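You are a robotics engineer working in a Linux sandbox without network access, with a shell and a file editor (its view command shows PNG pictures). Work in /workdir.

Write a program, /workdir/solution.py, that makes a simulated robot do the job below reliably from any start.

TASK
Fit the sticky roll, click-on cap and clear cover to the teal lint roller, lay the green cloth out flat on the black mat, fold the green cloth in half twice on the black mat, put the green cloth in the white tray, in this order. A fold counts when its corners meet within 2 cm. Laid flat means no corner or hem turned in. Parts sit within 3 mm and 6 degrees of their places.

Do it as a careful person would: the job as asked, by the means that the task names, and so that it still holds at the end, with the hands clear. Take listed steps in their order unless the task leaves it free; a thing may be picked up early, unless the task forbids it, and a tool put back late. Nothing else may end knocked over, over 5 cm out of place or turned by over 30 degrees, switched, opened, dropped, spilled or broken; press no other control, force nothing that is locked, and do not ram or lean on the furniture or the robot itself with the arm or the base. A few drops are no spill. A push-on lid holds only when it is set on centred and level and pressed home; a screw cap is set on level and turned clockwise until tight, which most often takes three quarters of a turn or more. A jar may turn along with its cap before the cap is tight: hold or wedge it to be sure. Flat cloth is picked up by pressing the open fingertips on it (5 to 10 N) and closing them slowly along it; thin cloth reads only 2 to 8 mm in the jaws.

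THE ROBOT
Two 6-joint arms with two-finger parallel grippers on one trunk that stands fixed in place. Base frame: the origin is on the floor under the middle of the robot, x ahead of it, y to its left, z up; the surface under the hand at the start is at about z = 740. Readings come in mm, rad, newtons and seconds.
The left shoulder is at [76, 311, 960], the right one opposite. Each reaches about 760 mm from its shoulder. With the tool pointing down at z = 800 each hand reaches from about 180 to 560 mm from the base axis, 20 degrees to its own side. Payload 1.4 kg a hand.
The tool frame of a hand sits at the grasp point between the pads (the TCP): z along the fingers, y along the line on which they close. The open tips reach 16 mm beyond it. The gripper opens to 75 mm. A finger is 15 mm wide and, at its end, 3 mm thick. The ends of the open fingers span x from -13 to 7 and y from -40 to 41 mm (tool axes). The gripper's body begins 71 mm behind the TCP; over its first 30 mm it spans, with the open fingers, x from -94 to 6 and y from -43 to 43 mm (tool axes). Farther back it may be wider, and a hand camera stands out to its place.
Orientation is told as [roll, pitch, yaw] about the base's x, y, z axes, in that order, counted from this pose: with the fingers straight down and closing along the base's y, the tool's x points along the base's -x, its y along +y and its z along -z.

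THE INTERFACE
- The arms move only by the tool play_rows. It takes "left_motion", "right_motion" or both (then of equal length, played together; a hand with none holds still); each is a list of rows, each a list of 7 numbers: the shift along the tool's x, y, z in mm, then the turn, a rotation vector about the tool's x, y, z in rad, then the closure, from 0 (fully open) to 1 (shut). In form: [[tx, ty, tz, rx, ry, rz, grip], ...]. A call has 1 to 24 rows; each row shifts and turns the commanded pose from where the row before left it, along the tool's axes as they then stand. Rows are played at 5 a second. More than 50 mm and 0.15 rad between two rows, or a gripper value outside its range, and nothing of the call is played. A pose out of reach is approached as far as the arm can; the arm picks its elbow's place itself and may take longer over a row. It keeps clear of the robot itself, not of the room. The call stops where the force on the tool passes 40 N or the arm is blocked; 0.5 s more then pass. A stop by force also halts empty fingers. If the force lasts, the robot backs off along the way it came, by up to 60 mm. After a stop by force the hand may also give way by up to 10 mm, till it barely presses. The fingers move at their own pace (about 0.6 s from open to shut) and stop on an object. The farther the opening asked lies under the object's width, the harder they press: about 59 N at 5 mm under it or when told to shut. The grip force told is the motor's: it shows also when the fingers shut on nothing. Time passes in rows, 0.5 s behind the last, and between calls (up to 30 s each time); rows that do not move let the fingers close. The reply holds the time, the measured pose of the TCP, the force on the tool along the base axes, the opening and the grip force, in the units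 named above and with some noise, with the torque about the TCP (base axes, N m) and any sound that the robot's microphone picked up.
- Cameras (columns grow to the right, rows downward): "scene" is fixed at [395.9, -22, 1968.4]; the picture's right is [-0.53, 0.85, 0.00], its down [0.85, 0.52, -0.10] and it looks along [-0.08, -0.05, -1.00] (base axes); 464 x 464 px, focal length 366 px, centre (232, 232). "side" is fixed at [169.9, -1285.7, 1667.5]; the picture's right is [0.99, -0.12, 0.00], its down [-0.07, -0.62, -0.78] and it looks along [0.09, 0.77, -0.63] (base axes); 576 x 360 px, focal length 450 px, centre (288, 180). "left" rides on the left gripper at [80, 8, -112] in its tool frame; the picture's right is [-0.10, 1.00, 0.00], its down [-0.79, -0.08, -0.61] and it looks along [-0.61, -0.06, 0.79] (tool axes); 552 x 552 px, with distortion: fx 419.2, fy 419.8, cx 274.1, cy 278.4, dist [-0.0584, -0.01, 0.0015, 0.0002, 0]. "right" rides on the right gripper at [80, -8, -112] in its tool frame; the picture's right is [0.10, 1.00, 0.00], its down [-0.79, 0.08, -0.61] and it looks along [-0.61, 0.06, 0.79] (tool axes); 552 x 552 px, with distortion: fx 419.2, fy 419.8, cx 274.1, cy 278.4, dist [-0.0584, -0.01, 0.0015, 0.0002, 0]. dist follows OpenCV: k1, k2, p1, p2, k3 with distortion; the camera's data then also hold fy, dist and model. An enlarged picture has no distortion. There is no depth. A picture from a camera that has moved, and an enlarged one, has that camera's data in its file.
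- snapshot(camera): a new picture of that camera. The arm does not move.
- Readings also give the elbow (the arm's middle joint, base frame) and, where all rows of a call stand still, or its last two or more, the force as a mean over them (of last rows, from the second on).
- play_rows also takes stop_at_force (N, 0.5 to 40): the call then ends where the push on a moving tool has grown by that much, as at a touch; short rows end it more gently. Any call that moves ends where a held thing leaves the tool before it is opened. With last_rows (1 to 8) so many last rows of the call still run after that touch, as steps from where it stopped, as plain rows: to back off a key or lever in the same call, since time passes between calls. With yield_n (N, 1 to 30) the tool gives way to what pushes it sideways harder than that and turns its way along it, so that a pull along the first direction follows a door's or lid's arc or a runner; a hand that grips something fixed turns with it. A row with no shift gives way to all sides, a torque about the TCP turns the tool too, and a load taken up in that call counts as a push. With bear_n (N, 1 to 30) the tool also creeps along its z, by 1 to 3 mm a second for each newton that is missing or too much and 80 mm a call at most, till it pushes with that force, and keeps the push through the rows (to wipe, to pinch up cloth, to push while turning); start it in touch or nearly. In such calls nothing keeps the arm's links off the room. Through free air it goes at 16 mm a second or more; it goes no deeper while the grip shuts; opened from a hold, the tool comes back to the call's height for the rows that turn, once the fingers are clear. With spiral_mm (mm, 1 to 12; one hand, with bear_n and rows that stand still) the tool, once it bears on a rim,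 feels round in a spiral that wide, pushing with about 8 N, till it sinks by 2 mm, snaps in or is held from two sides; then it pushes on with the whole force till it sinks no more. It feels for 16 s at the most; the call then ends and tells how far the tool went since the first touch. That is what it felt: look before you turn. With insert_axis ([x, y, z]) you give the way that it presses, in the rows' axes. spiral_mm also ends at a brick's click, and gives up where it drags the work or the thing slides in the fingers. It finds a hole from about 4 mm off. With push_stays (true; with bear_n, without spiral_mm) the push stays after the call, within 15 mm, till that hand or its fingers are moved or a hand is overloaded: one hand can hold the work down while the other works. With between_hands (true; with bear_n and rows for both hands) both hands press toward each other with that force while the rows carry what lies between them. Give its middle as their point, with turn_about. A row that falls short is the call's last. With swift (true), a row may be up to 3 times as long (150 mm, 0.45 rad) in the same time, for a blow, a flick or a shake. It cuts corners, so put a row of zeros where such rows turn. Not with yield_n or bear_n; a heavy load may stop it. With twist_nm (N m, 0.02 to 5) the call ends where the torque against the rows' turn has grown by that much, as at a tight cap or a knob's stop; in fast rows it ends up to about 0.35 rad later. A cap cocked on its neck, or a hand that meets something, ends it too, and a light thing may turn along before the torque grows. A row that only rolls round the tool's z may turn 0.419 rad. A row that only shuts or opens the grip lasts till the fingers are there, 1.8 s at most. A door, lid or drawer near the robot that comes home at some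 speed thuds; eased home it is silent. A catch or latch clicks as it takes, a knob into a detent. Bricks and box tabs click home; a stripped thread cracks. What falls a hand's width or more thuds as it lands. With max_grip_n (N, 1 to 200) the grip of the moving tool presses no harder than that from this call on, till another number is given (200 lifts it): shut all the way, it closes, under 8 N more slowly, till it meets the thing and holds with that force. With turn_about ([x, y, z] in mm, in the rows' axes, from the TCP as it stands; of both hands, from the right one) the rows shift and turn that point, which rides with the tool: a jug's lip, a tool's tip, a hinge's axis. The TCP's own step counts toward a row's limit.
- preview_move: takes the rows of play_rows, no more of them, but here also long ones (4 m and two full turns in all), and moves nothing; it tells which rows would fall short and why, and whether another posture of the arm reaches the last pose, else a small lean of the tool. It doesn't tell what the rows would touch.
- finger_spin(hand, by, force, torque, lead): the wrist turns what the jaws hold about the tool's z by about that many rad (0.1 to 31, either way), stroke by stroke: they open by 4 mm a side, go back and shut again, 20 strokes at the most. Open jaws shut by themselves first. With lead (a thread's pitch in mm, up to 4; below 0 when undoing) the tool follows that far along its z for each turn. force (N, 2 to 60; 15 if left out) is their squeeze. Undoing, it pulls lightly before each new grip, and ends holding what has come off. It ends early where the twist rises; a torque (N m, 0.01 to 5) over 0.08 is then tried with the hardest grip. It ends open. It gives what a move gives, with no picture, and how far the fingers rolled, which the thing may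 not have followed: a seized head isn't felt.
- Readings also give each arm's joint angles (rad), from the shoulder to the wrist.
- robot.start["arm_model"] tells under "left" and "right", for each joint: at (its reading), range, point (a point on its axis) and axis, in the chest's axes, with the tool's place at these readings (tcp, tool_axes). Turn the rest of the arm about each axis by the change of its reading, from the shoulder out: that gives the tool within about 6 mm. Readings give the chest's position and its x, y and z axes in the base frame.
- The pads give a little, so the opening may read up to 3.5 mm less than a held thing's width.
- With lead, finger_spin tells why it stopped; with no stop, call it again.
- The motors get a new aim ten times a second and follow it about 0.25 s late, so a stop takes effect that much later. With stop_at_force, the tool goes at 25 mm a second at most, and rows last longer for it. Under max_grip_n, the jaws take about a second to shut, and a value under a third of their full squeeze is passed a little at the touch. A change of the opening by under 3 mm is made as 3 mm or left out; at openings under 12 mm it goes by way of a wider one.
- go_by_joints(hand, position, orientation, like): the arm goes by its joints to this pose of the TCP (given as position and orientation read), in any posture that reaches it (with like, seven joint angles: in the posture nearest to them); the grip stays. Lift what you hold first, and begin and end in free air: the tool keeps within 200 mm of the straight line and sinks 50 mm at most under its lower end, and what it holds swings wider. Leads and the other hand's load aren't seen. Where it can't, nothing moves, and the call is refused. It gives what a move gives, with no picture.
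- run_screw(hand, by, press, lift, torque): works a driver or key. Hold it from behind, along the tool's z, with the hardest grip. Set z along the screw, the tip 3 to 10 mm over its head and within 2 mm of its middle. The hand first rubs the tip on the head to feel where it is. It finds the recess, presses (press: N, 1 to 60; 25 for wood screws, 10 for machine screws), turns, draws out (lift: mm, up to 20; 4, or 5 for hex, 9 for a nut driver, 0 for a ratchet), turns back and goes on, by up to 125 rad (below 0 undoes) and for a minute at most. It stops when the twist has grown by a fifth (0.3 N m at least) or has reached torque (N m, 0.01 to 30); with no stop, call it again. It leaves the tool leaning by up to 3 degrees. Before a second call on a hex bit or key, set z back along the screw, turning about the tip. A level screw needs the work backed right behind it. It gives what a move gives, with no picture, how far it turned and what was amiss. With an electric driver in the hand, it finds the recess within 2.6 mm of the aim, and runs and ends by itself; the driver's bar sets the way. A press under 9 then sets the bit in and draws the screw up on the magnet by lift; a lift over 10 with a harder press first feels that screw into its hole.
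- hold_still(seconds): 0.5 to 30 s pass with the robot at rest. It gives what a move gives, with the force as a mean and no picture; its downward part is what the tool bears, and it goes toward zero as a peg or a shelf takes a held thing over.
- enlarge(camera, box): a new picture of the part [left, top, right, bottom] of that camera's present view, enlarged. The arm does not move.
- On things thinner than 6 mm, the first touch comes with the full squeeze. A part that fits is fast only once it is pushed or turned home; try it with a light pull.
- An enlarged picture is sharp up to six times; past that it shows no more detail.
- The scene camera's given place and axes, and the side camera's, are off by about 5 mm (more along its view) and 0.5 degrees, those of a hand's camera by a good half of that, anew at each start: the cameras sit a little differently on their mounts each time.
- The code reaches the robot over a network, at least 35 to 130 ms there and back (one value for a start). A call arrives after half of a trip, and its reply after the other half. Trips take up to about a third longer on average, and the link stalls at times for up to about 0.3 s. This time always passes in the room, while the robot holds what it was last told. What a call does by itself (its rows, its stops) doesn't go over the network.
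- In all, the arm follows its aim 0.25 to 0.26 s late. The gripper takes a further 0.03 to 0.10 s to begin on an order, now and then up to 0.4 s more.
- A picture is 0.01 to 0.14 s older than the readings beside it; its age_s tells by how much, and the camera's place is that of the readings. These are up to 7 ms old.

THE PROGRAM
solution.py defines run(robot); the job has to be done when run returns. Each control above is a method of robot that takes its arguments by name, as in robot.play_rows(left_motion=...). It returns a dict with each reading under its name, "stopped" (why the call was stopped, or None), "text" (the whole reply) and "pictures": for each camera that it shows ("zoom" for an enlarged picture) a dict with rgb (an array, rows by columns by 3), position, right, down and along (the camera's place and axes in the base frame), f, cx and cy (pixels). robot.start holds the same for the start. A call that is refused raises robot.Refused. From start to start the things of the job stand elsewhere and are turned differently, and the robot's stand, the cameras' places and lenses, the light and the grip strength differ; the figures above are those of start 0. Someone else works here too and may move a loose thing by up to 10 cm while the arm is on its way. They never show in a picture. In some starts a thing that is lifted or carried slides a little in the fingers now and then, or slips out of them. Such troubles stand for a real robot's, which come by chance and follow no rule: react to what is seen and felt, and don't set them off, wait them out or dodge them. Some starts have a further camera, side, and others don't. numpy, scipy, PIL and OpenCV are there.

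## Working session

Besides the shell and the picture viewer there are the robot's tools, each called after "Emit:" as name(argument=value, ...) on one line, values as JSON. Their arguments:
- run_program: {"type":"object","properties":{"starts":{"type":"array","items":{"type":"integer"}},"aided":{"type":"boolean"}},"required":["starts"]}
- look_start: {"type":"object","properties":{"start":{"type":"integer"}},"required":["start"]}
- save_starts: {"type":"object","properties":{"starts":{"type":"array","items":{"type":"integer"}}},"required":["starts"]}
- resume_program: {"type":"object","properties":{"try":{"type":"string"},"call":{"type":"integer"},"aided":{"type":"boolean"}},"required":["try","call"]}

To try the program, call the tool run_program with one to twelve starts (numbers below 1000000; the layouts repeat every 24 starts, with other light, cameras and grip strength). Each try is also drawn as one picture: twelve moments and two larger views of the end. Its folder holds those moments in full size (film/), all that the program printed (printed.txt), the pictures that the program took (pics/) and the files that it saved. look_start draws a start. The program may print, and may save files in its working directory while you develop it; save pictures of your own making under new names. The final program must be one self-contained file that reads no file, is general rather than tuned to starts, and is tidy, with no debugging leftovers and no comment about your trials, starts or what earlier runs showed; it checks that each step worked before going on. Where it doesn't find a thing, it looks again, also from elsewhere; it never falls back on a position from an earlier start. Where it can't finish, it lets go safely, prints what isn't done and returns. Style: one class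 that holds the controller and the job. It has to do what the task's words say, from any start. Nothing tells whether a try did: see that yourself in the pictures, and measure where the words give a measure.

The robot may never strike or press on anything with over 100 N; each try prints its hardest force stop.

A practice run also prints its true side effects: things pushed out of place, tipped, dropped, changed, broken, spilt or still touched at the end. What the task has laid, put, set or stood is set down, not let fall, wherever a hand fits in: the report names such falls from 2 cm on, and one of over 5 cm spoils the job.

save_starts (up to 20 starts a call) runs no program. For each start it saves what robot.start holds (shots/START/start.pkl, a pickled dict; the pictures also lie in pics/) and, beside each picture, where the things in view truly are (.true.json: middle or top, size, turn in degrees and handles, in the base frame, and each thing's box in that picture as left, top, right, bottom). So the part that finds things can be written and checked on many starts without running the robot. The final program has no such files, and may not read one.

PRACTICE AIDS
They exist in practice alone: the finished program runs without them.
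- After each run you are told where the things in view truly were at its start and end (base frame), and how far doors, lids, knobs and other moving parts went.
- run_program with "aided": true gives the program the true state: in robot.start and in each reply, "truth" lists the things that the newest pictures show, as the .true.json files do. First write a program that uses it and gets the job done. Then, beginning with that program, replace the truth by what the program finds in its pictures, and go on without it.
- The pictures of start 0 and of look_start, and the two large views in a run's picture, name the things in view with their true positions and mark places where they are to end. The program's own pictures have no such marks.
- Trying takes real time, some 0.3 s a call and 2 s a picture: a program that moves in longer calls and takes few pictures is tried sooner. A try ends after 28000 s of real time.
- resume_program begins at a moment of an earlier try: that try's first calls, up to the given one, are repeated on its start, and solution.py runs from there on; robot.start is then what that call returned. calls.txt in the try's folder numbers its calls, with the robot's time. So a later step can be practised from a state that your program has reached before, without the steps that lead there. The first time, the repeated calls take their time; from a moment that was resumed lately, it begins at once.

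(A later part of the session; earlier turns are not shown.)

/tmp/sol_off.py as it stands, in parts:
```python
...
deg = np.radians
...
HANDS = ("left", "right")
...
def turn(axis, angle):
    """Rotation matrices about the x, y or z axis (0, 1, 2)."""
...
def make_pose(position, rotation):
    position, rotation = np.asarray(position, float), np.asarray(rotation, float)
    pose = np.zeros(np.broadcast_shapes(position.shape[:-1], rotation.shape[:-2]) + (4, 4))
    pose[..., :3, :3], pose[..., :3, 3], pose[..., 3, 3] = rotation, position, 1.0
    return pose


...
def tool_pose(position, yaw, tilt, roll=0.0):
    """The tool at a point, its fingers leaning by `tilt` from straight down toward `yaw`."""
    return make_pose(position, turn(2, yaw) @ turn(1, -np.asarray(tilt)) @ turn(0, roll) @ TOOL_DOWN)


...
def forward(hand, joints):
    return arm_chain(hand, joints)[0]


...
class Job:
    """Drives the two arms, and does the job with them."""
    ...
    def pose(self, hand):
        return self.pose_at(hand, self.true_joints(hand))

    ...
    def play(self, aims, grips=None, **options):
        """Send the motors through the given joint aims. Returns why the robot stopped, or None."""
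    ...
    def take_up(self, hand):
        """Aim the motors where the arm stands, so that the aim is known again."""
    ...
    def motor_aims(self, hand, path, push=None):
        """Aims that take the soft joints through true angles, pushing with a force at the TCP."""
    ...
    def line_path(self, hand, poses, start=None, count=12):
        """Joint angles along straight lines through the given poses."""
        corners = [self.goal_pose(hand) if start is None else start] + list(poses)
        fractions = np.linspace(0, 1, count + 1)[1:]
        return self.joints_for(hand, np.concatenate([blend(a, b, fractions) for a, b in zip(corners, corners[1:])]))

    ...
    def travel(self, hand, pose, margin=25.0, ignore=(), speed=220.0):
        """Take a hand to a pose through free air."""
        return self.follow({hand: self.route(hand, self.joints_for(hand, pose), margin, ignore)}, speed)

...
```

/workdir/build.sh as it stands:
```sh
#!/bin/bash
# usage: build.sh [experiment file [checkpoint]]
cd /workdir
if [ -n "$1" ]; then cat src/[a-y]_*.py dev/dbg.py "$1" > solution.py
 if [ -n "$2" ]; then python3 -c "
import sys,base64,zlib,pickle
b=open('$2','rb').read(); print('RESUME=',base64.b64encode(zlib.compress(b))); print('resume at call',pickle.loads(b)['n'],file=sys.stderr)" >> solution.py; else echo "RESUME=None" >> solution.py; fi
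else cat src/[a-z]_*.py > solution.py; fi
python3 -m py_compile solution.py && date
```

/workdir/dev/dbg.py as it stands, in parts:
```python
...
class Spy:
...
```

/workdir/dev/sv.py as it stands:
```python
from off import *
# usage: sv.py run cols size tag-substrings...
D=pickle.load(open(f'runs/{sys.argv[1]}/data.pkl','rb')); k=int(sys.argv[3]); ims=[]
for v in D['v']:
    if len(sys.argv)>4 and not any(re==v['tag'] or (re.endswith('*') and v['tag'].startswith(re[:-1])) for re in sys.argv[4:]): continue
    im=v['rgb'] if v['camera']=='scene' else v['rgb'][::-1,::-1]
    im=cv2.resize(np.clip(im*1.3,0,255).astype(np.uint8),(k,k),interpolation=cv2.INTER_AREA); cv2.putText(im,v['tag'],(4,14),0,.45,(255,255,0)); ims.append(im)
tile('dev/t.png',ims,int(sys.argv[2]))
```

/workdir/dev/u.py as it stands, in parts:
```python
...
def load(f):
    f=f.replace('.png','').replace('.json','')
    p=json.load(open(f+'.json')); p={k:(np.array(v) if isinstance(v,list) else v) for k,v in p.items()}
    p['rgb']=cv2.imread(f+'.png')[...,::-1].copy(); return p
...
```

Emit:
run_program(starts=[0], aided=true)

```text
start 0: the program ran to its end; ended at 139 s after 167 calls; force stops 0; side effects: none; picture: runs/016_start0/film.png
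truly, at the start (base frame, mm): teal lint roller middle [488.0, 79.0, 832.0], turned -100.0 degrees; sticky roll middle [644.0, 99.0, 790.0], turned -118.0 degrees; clear cover middle [478.0, 184.0, 800.0], turned -87.0 degrees; click-on cap middle [652.0, 204.0, 746.0], turned 73.0 degrees; green cloth middle [329.0, 167.0, 762.0], its own corners [[237.0, 199.0, 747.0], [329.0, 122.0, 741.0], [275.0, 91.0, 776.0], [427.0, 289.0, 746.0]], 23% lying open; black mat top [475.0, -205.0, 740.0], turned -90.0 degrees; cloth tray top [385.0, -585.0, 744.0], turned -90.0 degrees
truly, at the end (base frame, mm): teal lint roller middle [488.0, 79.0, 832.0], turned -100.0 degrees; sticky roll middle [644.0, 99.0, 790.0], turned -118.0 degrees; clear cover middle [478.0, 184.0, 800.0], turned -87.0 degrees; click-on cap middle [652.0, 204.0, 746.0], turned 73.0 degrees; green cloth middle [329.0, 167.0, 762.0], its own corners [[237.0, 199.0, 747.0], [329.0, 122.0, 741.0], [275.0, 91.0, 776.0], [427.0, 289.0, 746.0]], 23% lying open; black mat top [475.0, -205.0, 740.0], turned -90.0 degrees; cloth tray top [385.0, -585.0, 744.0], turned -90.0 degrees
```

```bash
cd /workdir && cat > dev/x.py <<'E'
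from off import *
L=pickle.load(open('runs/016_start0/log.pkl','rb')); q0=L[0][1]
W,H=400,300; im=np.full((2*H,4*W,3),255,np.uint8); cols=[(255,0,0),(0,160,0),(0,0,255),(0,0,0),(200,150,0),(200,0,200)]
for e in L[:4]: print(np.degrees(e[2]-q0))
for k in range(4):
    S=[e for e in L if e[0]==k]; a=np.degrees([e[1]-q0 for e in S]); r=np.degrees([e[2]-q0 for e in S]); P=np.array([e[4][:3,3]-forward('left',q0)[:3,3] for e in S])
    for y in (-1.5,-1,-.5,0,.5,1,1.5): cv2.line(im,(k*W,int(H/2-y*80)),(k*W+W-10,int(H/2-y*80)),(210,210,210))
    for y in range(-15,16,5): cv2.line(im,(k*W,int(1.5*H-y*9)),(k*W+W-10,int(1.5*H-y*9)),(210,210,210))
    x=k*W+np.arange(len(S))*9.5
    cv2.polylines(im,[np.c_[x,H/2-a[:,k]*80].astype(np.int32)],False,(150,150,150))
    for i in range(6): cv2.polylines(im,[np.c_[x,H/2-r[:,i]*80].astype(np.int32)],False,cols[i],1,cv2.LINE_AA)
    for i in range(3): cv2.polylines(im,[np.c_[x,1.5*H-P[:,i]*9].astype(np.int32)],False,cols[i],1,cv2.LINE_AA)
cv2.imwrite('dev/t.png',im[...,::-1])
E
python3 dev/x.py
```

```text
[ 0.23 -0.12 -0.12  0.48  0.23  0.38]
[ 0.23 -0.06 -0.2   0.55  0.23  0.38]
[ 0.22 -0.07 -0.18  0.55  0.24  0.37]
[ 0.22 -0.07 -0.18  0.55  0.24  0.37]
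```

View /workdir/dev/t.png

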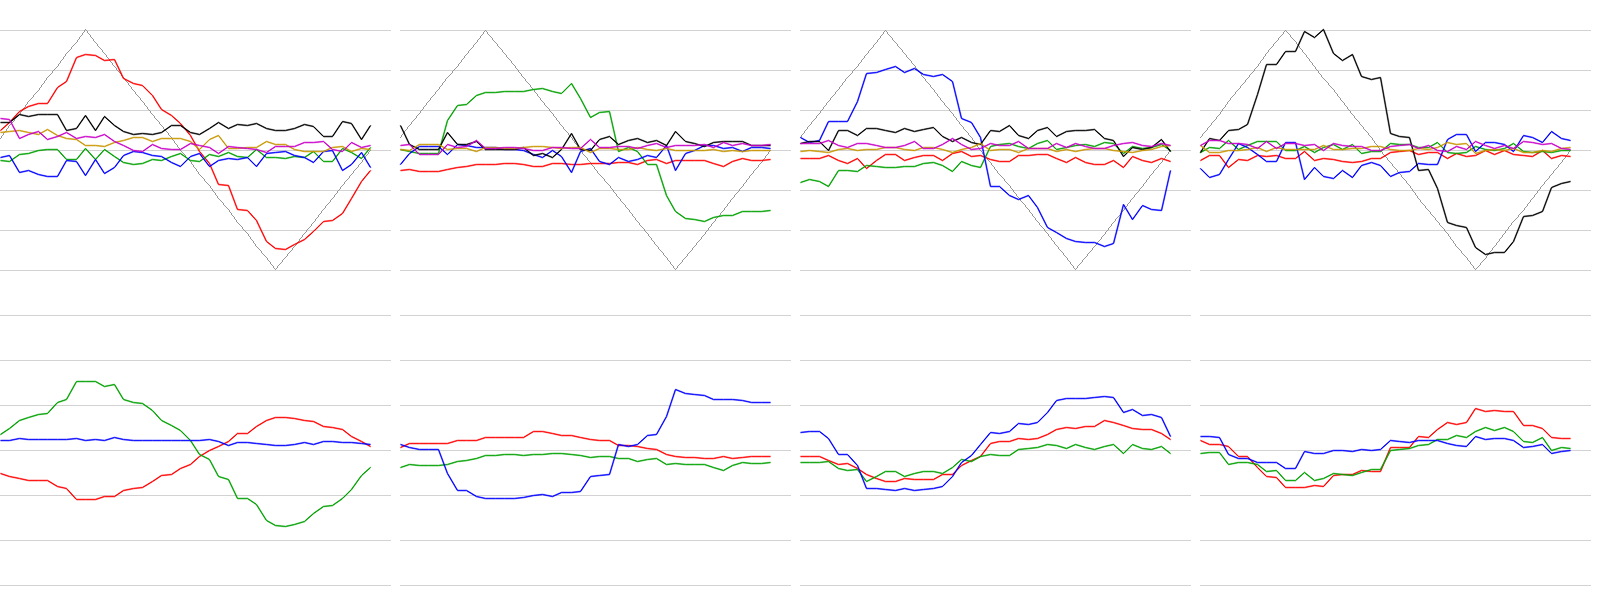

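```bash
cd /workdir && cat > dev/exp_trim.py <<'E'
def run(robot):
    j=Job(Spy(robot)); h='left'; j.obstacles={'all':[(550,0,900,935)]}
    for hh in HANDS: j.take_up(hh)
    for rep,(xy,tilt) in enumerate([([430,520],28),([480,440],40),([380,600],22)]):
      for spin,gain in ((0,.6),(2,.6),(3,.4)):
        yaw=np.arctan2(xy[1]-300,xy[0]-60)-deg(spin*5)
        def part(k,b): return make_pose([xy[0]+b[0],xy[1]+b[1],1000-3.5*k],turn(2,deg(spin*k)))
        G=tool_pose([*xy,1085],yaw,deg(tilt)); hold=np.linalg.inv(part(0,[0,0]))@G
        j.travel(h,part(-3,[0,0])@hold); b=np.zeros(2); E=[]
        for k in range(0,11):
            j.play({h:j.motor_aims(h,j.line_path(h,[part(k,b)@hold],count=3 if k==0 else 1))})
            e=(j.pose(h)@np.linalg.inv(hold))[:3,3]-part(k,[0,0])[:3,3]; b-=(1 if k==0 else gain)*e[:2]; E.append(e)
        E=np.array(E); print(tilt,spin,np.linalg.norm(E[:,:2],axis=1),'z',E[:,2].mean().round(1),E[:,2].std().round(1),'b',b)
E
./build.sh dev/exp_trim.py
```

```text
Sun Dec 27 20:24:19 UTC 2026
```

Emit:
run_program(starts=[0,1], aided=true)

```text
start 0: the program ran to its end; ended at 118 s after 126 calls; force stops 0; side effects: none; picture: runs/017_start0/film.png
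truly, at the start (base frame, mm): teal lint roller middle [488.0, 79.0, 832.0], turned -100.0 degrees; sticky roll middle [644.0, 99.0, 790.0], turned -118.0 degrees; clear cover middle [478.0, 184.0, 800.0], turned -87.0 degrees; click-on cap middle [652.0, 204.0, 746.0], turned 73.0 degrees; green cloth middle [329.0, 167.0, 762.0], its own corners [[237.0, 199.0, 747.0], [329.0, 122.0, 741.0], [275.0, 91.0, 776.0], [427.0, 289.0, 746.0]], 23% lying open; black mat top [475.0, -205.0, 740.0], turned -90.0 degrees; cloth tray top [385.0, -585.0, 744.0], turned -90.0 degrees
truly, at the end (base frame, mm): teal lint roller middle [488.0, 79.0, 832.0], turned -100.0 degrees; sticky roll middle [644.0, 99.0, 790.0], turned -118.0 degrees; clear cover middle [478.0, 184.0, 800.0], turned -87.0 degrees; click-on cap middle [652.0, 204.0, 746.0], turned 73.0 degrees; green cloth middle [329.0, 167.0, 762.0], its own corners [[237.0, 199.0, 747.0], [329.0, 122.0, 741.0], [275.0, 91.0, 776.0], [427.0, 289.0, 746.0]], 23% lying open; black mat top [475.0, -205.0, 740.0], turned -90.0 degrees; cloth tray top [385.0, -585.0, 744.0], turned -90.0 degrees
e shoulder); short by 9.0 mm and 0.017 rad)
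  #81 play_rows t=78.1: left hand out of reach, approached as far as the arm can: row 1 (row 1: joint 4 at its end (1 is at the shoulder); short by 6.0 mm and 0.017 rad)
  #83 play_rows t=79.9: left hand out of reach, approached as far as the arm can: row 1 (row 1: joint 4 at its end (1 is at the shoulder); short by 7.0 mm and 0.017 rad)
22 0 [12.   6.1  5.9  4.8  3.4  1.7  2.6  0.4  2.6  2.4  1. ] z -1.5 2.2 b [1.4 0.5]
  #92 play_rows t=87.9: left hand out of reach, approached as far as the arm can: row 3 (row 3: joint 4 at its end (1 is at the shoulder); short by 7.0 mm and 0.035 rad)
  #94 play_rows t=90.0: left hand out of reach, approached as far as the arm can: row 3 (row 3: joint 4 at its end (1 is at the shoulder); short by 4.0 mm and 0.017 rad)
  #96 play_rows t=91.7: left hand out of reach, approached as far as the arm can: row 1 (row 1: joint 4 at its end (1 is at the shoulder); short by 7.0 mm and 0.017 rad)
  #98 play_rows t=93.4: left hand out of reach, approached as far as the arm can: row 1 (row 1: joint 4 at its end (1 is at the shoulder); short by 6.0 mm and 0.035 rad)
  #100 play_rows t=95.1: left hand out of reach, approached as far as the arm can: row 1 (row 1: joint 4 at its end (1 is at the shoulder); short by 5.0 mm and 0.052 rad)
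22 2 [3.5 3.1 0.9 0.6 1.9 8.2 1.7 0.5 1.6 0.7 1.8] z -2.6 5.7 b [0.9 0.8]
  #109 play_rows t=103.5: left hand out of reach, approached as far as the arm can: row 4 (row 4: joint 4 at its end (1 is at the shoulder); short by 8.0 mm and 0.105 rad)
  #111 play_rows t=105.3: left hand out of reach, approached as far as the arm can: row 2 (row 2: joint 4 at its end (1 is at the shoulder); short by 8.0 mm and 0.052 rad)
  #113 play_rows t=107.1: left hand out of reach, approached as far as the arm can: row 1 (row 1: joint 4 at its end (1 is at the shoulder); short by 9.0 mm and 0.052 rad)
  #115 play_rows t=108.7: left hand out of reach, approached as far as the arm can: row 1 (row 1: joint 4 at its end (1 is at the shoulder); short by 5.0 mm and 0.017 rad)
  #117 play_rows t=110.3: left hand out of reach, approached as far as the arm can: row 1 (row 1: joint 4 at its end (1 is at the shoulder); short by 5.0 mm and 0.035 rad)
  #119 play_rows t=112.0: left hand out of reach, approached as far as the arm can: row 1 (row 1: joint 4 at its end (1 is at the shoulder); short by 4.0 mm and 0.035 rad)
22 3 [2.3 2.3 2.4 2.2 1.5 4.7 2.7 2.9 2.2 0.4 0.6] z -5.0 5.9 b [0.4 0.8]

start 1: the program ran to its end; ended at 105 s after 116 calls; force stops 0; side effects: none; picture: runs/017_start1/film.png
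truly, at the start (base frame, mm): teal lint roller middle [517.0, 256.0, 832.0], turned -90.0 degrees; sticky roll middle [554.0, 386.0, 790.0], turned -176.0 degrees; clear cover middle [763.0, 245.0, 800.0], turned -118.0 degrees; click-on cap middle [592.0, 293.0, 746.0], turned 97.0 degrees; green cloth middle [345.0, 325.0, 762.0], its own corners [[265.0, 375.0, 749.0], [332.0, 283.0, 741.0], [306.0, 234.0, 775.0], [436.0, 426.0, 742.0]], 23% lying open; black mat top [475.0, -55.0, 740.0], turned -90.0 degrees; cloth tray top [385.0, -435.0, 744.0], turned -90.0 degrees
truly, at the end (base frame, mm): teal lint roller middle [517.0, 256.0, 832.0], turned -90.0 degrees; sticky roll middle [554.0, 386.0, 790.0], turned -176.0 degrees; clear cover middle [763.0, 245.0, 800.0], turned -118.0 degrees; click-on cap middle [592.0, 293.0, 746.0], turned 97.0 degrees; green cloth middle [345.0, 325.0, 762.0], its own corners [[265.0, 375.0, 749.0], [332.0, 283.0, 741.0], [306.0, 234.0, 775.0], [436.0, 426.0, 742.0]], 23% lying open; black mat top [475.0, -55.0, 740.0], turned -90.0 degrees; cloth tray top [385.0, -435.0, 744.0], turned -90.0 degrees
28 0 [0.4 0.3 0.1 1.  0.6 0.5 0.8 1.1 0.2 0.5 0.2] z -0.6 0.5 b [ 1.6 -0.6]
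28 2 [1.3 1.2 0.1 0.7 0.1 0.9 0.1 1.2 0.5 0.3 1. ] z -0.2 0.5 b [0.5 0.3]
28 3 [1.5 1.  1.2 0.2 0.2 0.6 0.6 1.  1.4 0.1 0.6] z 0.1 0.7 b [-0.1  0. ]
40 0 [1.  1.4 2.6 2.4 2.7 1.8 1.  1.2 1.8 1.7 0.8] z -0.0 0.4 b [ 1.  -0.3]
40 2 [0.9 0.4 1.6 0.8 0.8 0.6 0.1 0.3 0.5 0.5 0.5] z 0.8 1.3 b [1.1 0.5]
40 3 [0.8 0.5 1.  0.4 0.3 0.5 0.6 0.6 0.8 1.5 0.6] z 1.1 1.1 b [ 0.1 -0.1]
  #75 play_rows t=70.0: left hand out of reach, approached as far as the arm can: row 6 (row 6: joint 4 at its end (1 is at the shoulder); short by 24.0 mm and 0.052 rad)
  #77 play_rows t=71.8: left hand out of reach, approached as far as the arm can: row 2 (row 2: joint 4 at its end (1 is at the shoulder); short by 10.0 mm and 0.017 rad)
22 0 [24.4 25.3  8.3  7.   0.6  4.2  1.8  0.4  0.7  0.9  0.6] z -1.5 1.4 b [-0.1  1.1]
  #89 play_rows t=82.1: left hand out of reach, approached as far as the arm can: row 3 (row 3: joint 4 at its end (1 is at the shoulder); short by 9.0 mm and 0.07 rad)
  #91 play_rows t=83.9: left hand out of reach, approached as far as the arm can: row 2 (row 2: joint 4 at its end (1 is at the shoulder); short by 8.0 mm and 0.017 rad)
22 2 [8.5 1.6 2.7 6.9 2.9 3.2 2.5 0.2 0.3 0.3 0.6] z -0.9 4.5 b [0.2 1.4]
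  #103 play_rows t=94.2: left hand out of reach, approached as far as the arm can: row 4 (row 4: joint 4 at its end (1 is at the shoulder); short by 7.0 mm and 0.105 rad)
  #105 play_rows t=96.1: left hand out of reach, approached as far as the arm can: row 2 (row 2: joint 4 at its end (1 is at the shoulder); short by 8.0 mm and 0.052 rad)
22 3 [11.5  9.1  1.8  3.5  6.8  4.7  2.   1.5  1.1  0.5  0.6] z -1.7 3.5 b [-0.4  0.4]
```

```bash
cd /workdir && python3 dev/sv.py 011_start0 3 552 'roll gripped' 'roll over' 'cap over' 'cover pre' 'cover over' 'cover in'
```

```text
(no output)
```

View /workdir/dev/t.png

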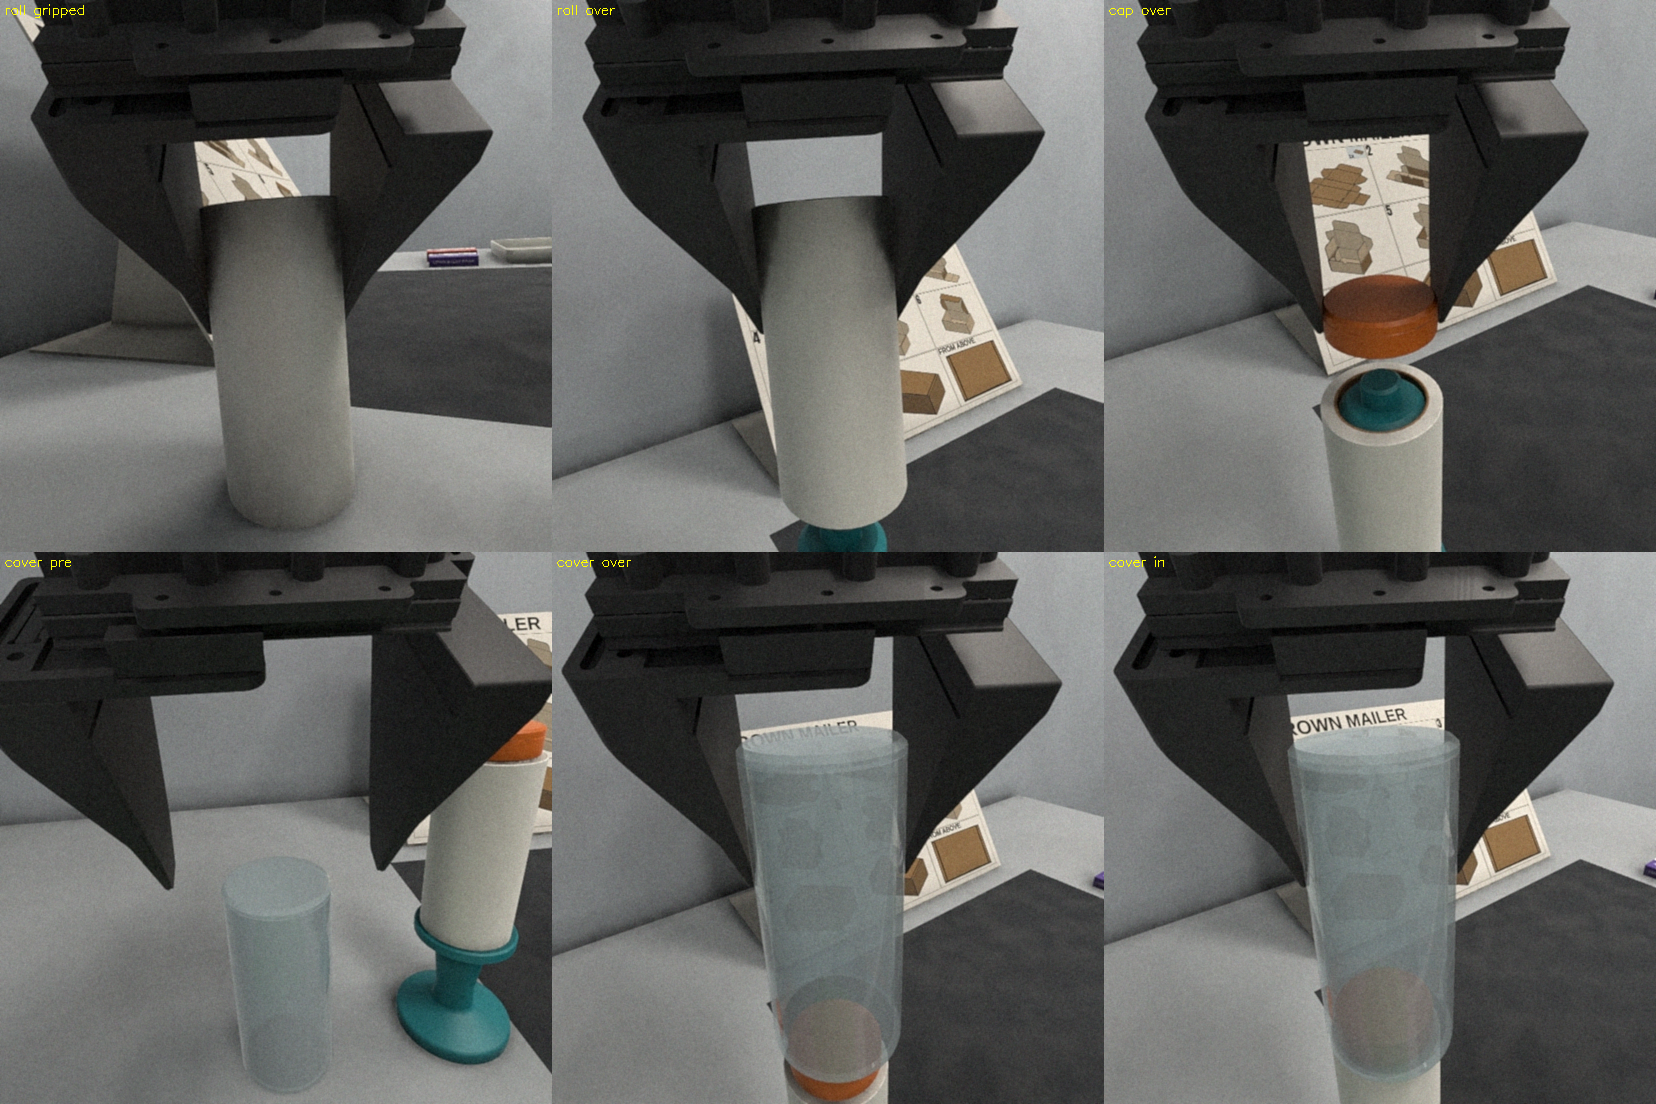

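```bash
cd /workdir && cut -c1-200 runs/011_start0/printed.txt | grep -v "^ *$" | head -70
```

```text
checkpoint cal at call 57
roll tilt 45 [-64.2 -27.6]
 at grasp [-0.2  0.   0.2]
 width 44.5 21.2
   930 [ -2.6  -0.3 927.5] [ 1.  -0.9  0. ] 44.5 None
   922 [ -2.9  -1.5 921.3] [ 1.  -0.1  0.5] 44.5 None
   914 [ -0.9  -2.3 909.8] [-0.6  1.3 -0.4] 44.5 None
   906 [ -0.4  -1.6 904.6] [0.2 0.2 0.8] 44.5 None
   880 [ -0.3  -2.5 878. ] [ 0.2 -0.3 -0.2] 44.5 None
   850 [ -0.7  -1.3 848.3] [0.  0.2 1.7] 44.5 None
   820 [ -2.1  -1.1 817.7] [0.6 0.5 0.5] 46.7 None
   812 [ -0.7  -1.9 813.3] [-0.4 -0.6  3. ] 46.7 None
   F5 [ -1.7  -4.  812.3] [-1.5  0.3  8. ] 46.7 None
   F10 [ -1.7  -2.5 810.7] [-2.9  1.7 11.2] 46.7 None
   off [  2.   -1.3 813.8] [-1.1 -0.5  2.9] 46.7 None
roll {'name': 'sticky roll', 'centre': [486.0, 77.0, 864.0], 'size': [48.0, 48.0, 100.0], 'yaw': -82.0, 'tilt': 0, 'foot_top_z': [814.0, 914.0]} {'name': 'teal lint roller', 'centre': [486.0, 78.0, 83
cap tilt 30 [-24.4 -27.8]
 at grasp [ 1.  -0.2  1. ]
 width 41.0 21.3
   930 [ -1.8  -3.3 928.7] [0.5 0.2 2.2] 41.0 None
   922 [ -1.2  -3.3 922.5] [-0.5  0.7  1.5] 41.0 None
   914 [ -0.4  -3.3 915.7] [-0.8  1.3  4.1] 41.0 None
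   906 [  4.7  -5.9 916.3] [-0.1  0.   5.5] 41.0 None
   F5 [  6.5  -3.8 914.7] [ 0.2  0.9 10.2] 41.0 None
  #115 play_rows t=167.9: heard: snap
   F10 [  4.   -5.5 912.4] [-0.7  1.6 14.4] 41.0 None
   F15 [  5.2  -3.9 911.2] [-2.6  2.3 19. ] 41.0 None
   F20 [  3.5  -3.6 907. ] [-2.9  1.9 22.9] 41.0 None
   F25 [  2.5  -4.  901.4] [-4.4  1.9 25.9] 41.0 None
  #119 play_rows t=172.4: stops so far: 1 | stopped in row 2 (left hand): the arm was blocked (hand on something outside); the commanded pose is now the measured one
  #120 go_by_joints t=173.3: stops so far: 1
   F30 [ 14.5  -7.9 916.6] [ 1.  -0.3  1.5] 41.0 None
  #122 play_rows t=175.7: stops so far: 1
   off [ 15.9  -7.3 916.5] [ 1.8 -0.1  1.6] 41.0 None
  #123 play_rows t=176.9: stops so far: 1
  #124 play_rows t=179.3: stops so far: 1
cap {'name': 'click-on cap', 'centre': [487.0, 76.0, 921.0], 'size': [42.0, 42.0, 13.0], 'yaw': 72.0, 'tilt': 0, 'foot_top_z': [915.0, 928.0]} {'name': 'teal lint roller', 'centre': [487.0, 76.0, 832.
cover tilt 30 [ -0.7 -27.9]
  #129 play_rows t=181.6: stops so far: 1
  #130 play_rows t=185.2: stops so far: 1
  #132 play_rows t=188.0: stops so far: 1
 at grasp [-3.1  0.9 -2.5]
  #134 play_rows t=190.3: stops so far: 1
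  #135 play_rows t=191.6: stops so far: 1
 width 52.4 20.7
  #137 play_rows t=193.8: stops so far: 1
  #138 play_rows t=197.4: stops so far: 1
  #141 play_rows t=199.2: stops so far: 1
   930 [ -1.8  -0.3 928.9] [ 2.8 -1.2  1.5] 52.4 None
  #142 play_rows t=200.6: stops so far: 1
   922 [  0.5  -1.5 921.1] [ 2.3 -1.   0.4] 52.4 None
  #145 play_rows t=202.4: stops so far: 1
   914 [  0.4  -2.3 915.2] [ 1.7 -1.   1.5] 52.4 None
  #146 play_rows t=203.8: stops so far: 1
   906 [  1.1  -1.6 915.2] [ 1.2 -1.   4.8] 52.4 None
  #147 play_rows t=205.7: stops so far: 1
   880 [ 18.1  -7.9 915.2] [-0.4  0.7  8.7] 52.4 None
  #148 play_rows t=207.5: stops so far: 1
   850 [ 51.9 -25.  914.7] [ 0.1  0.  11.1] 52.4 None
  #149 play_rows t=209.3: stops so far: 1
   820 [ 69.1 -38.9 901.4] [ 0.5  0.3 12.8] 54.7 None
  #150 play_rows t=210.7: stops so far: 1
   808 [ 76.2 -43.8 900.5] [ 0.9 -0.5 12.8] 54.7 None
  #152 play_rows t=212.4: stops so far: 2 | stopped in row 2 (left hand): the arm was blocked; the commanded pose is now the measured one
  #153 go_by_joints t=213.3: stops so far: 2
   F5 [ 89.2 -44.  908. ] [-2.4  0.3 -1.2] 54.7 None
  #154 play_rows t=214.5: stops so far: 2
   F10 [ 88.5 -46.6 903.5] [ 0.2 -0.1  8. ] 54.7 None
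  #155 play_rows t=215.5: stops so far: 2
   F15 [ 91.7 -48.2 898.9] [-0.4  1.1 12.2] 54.7 None
```

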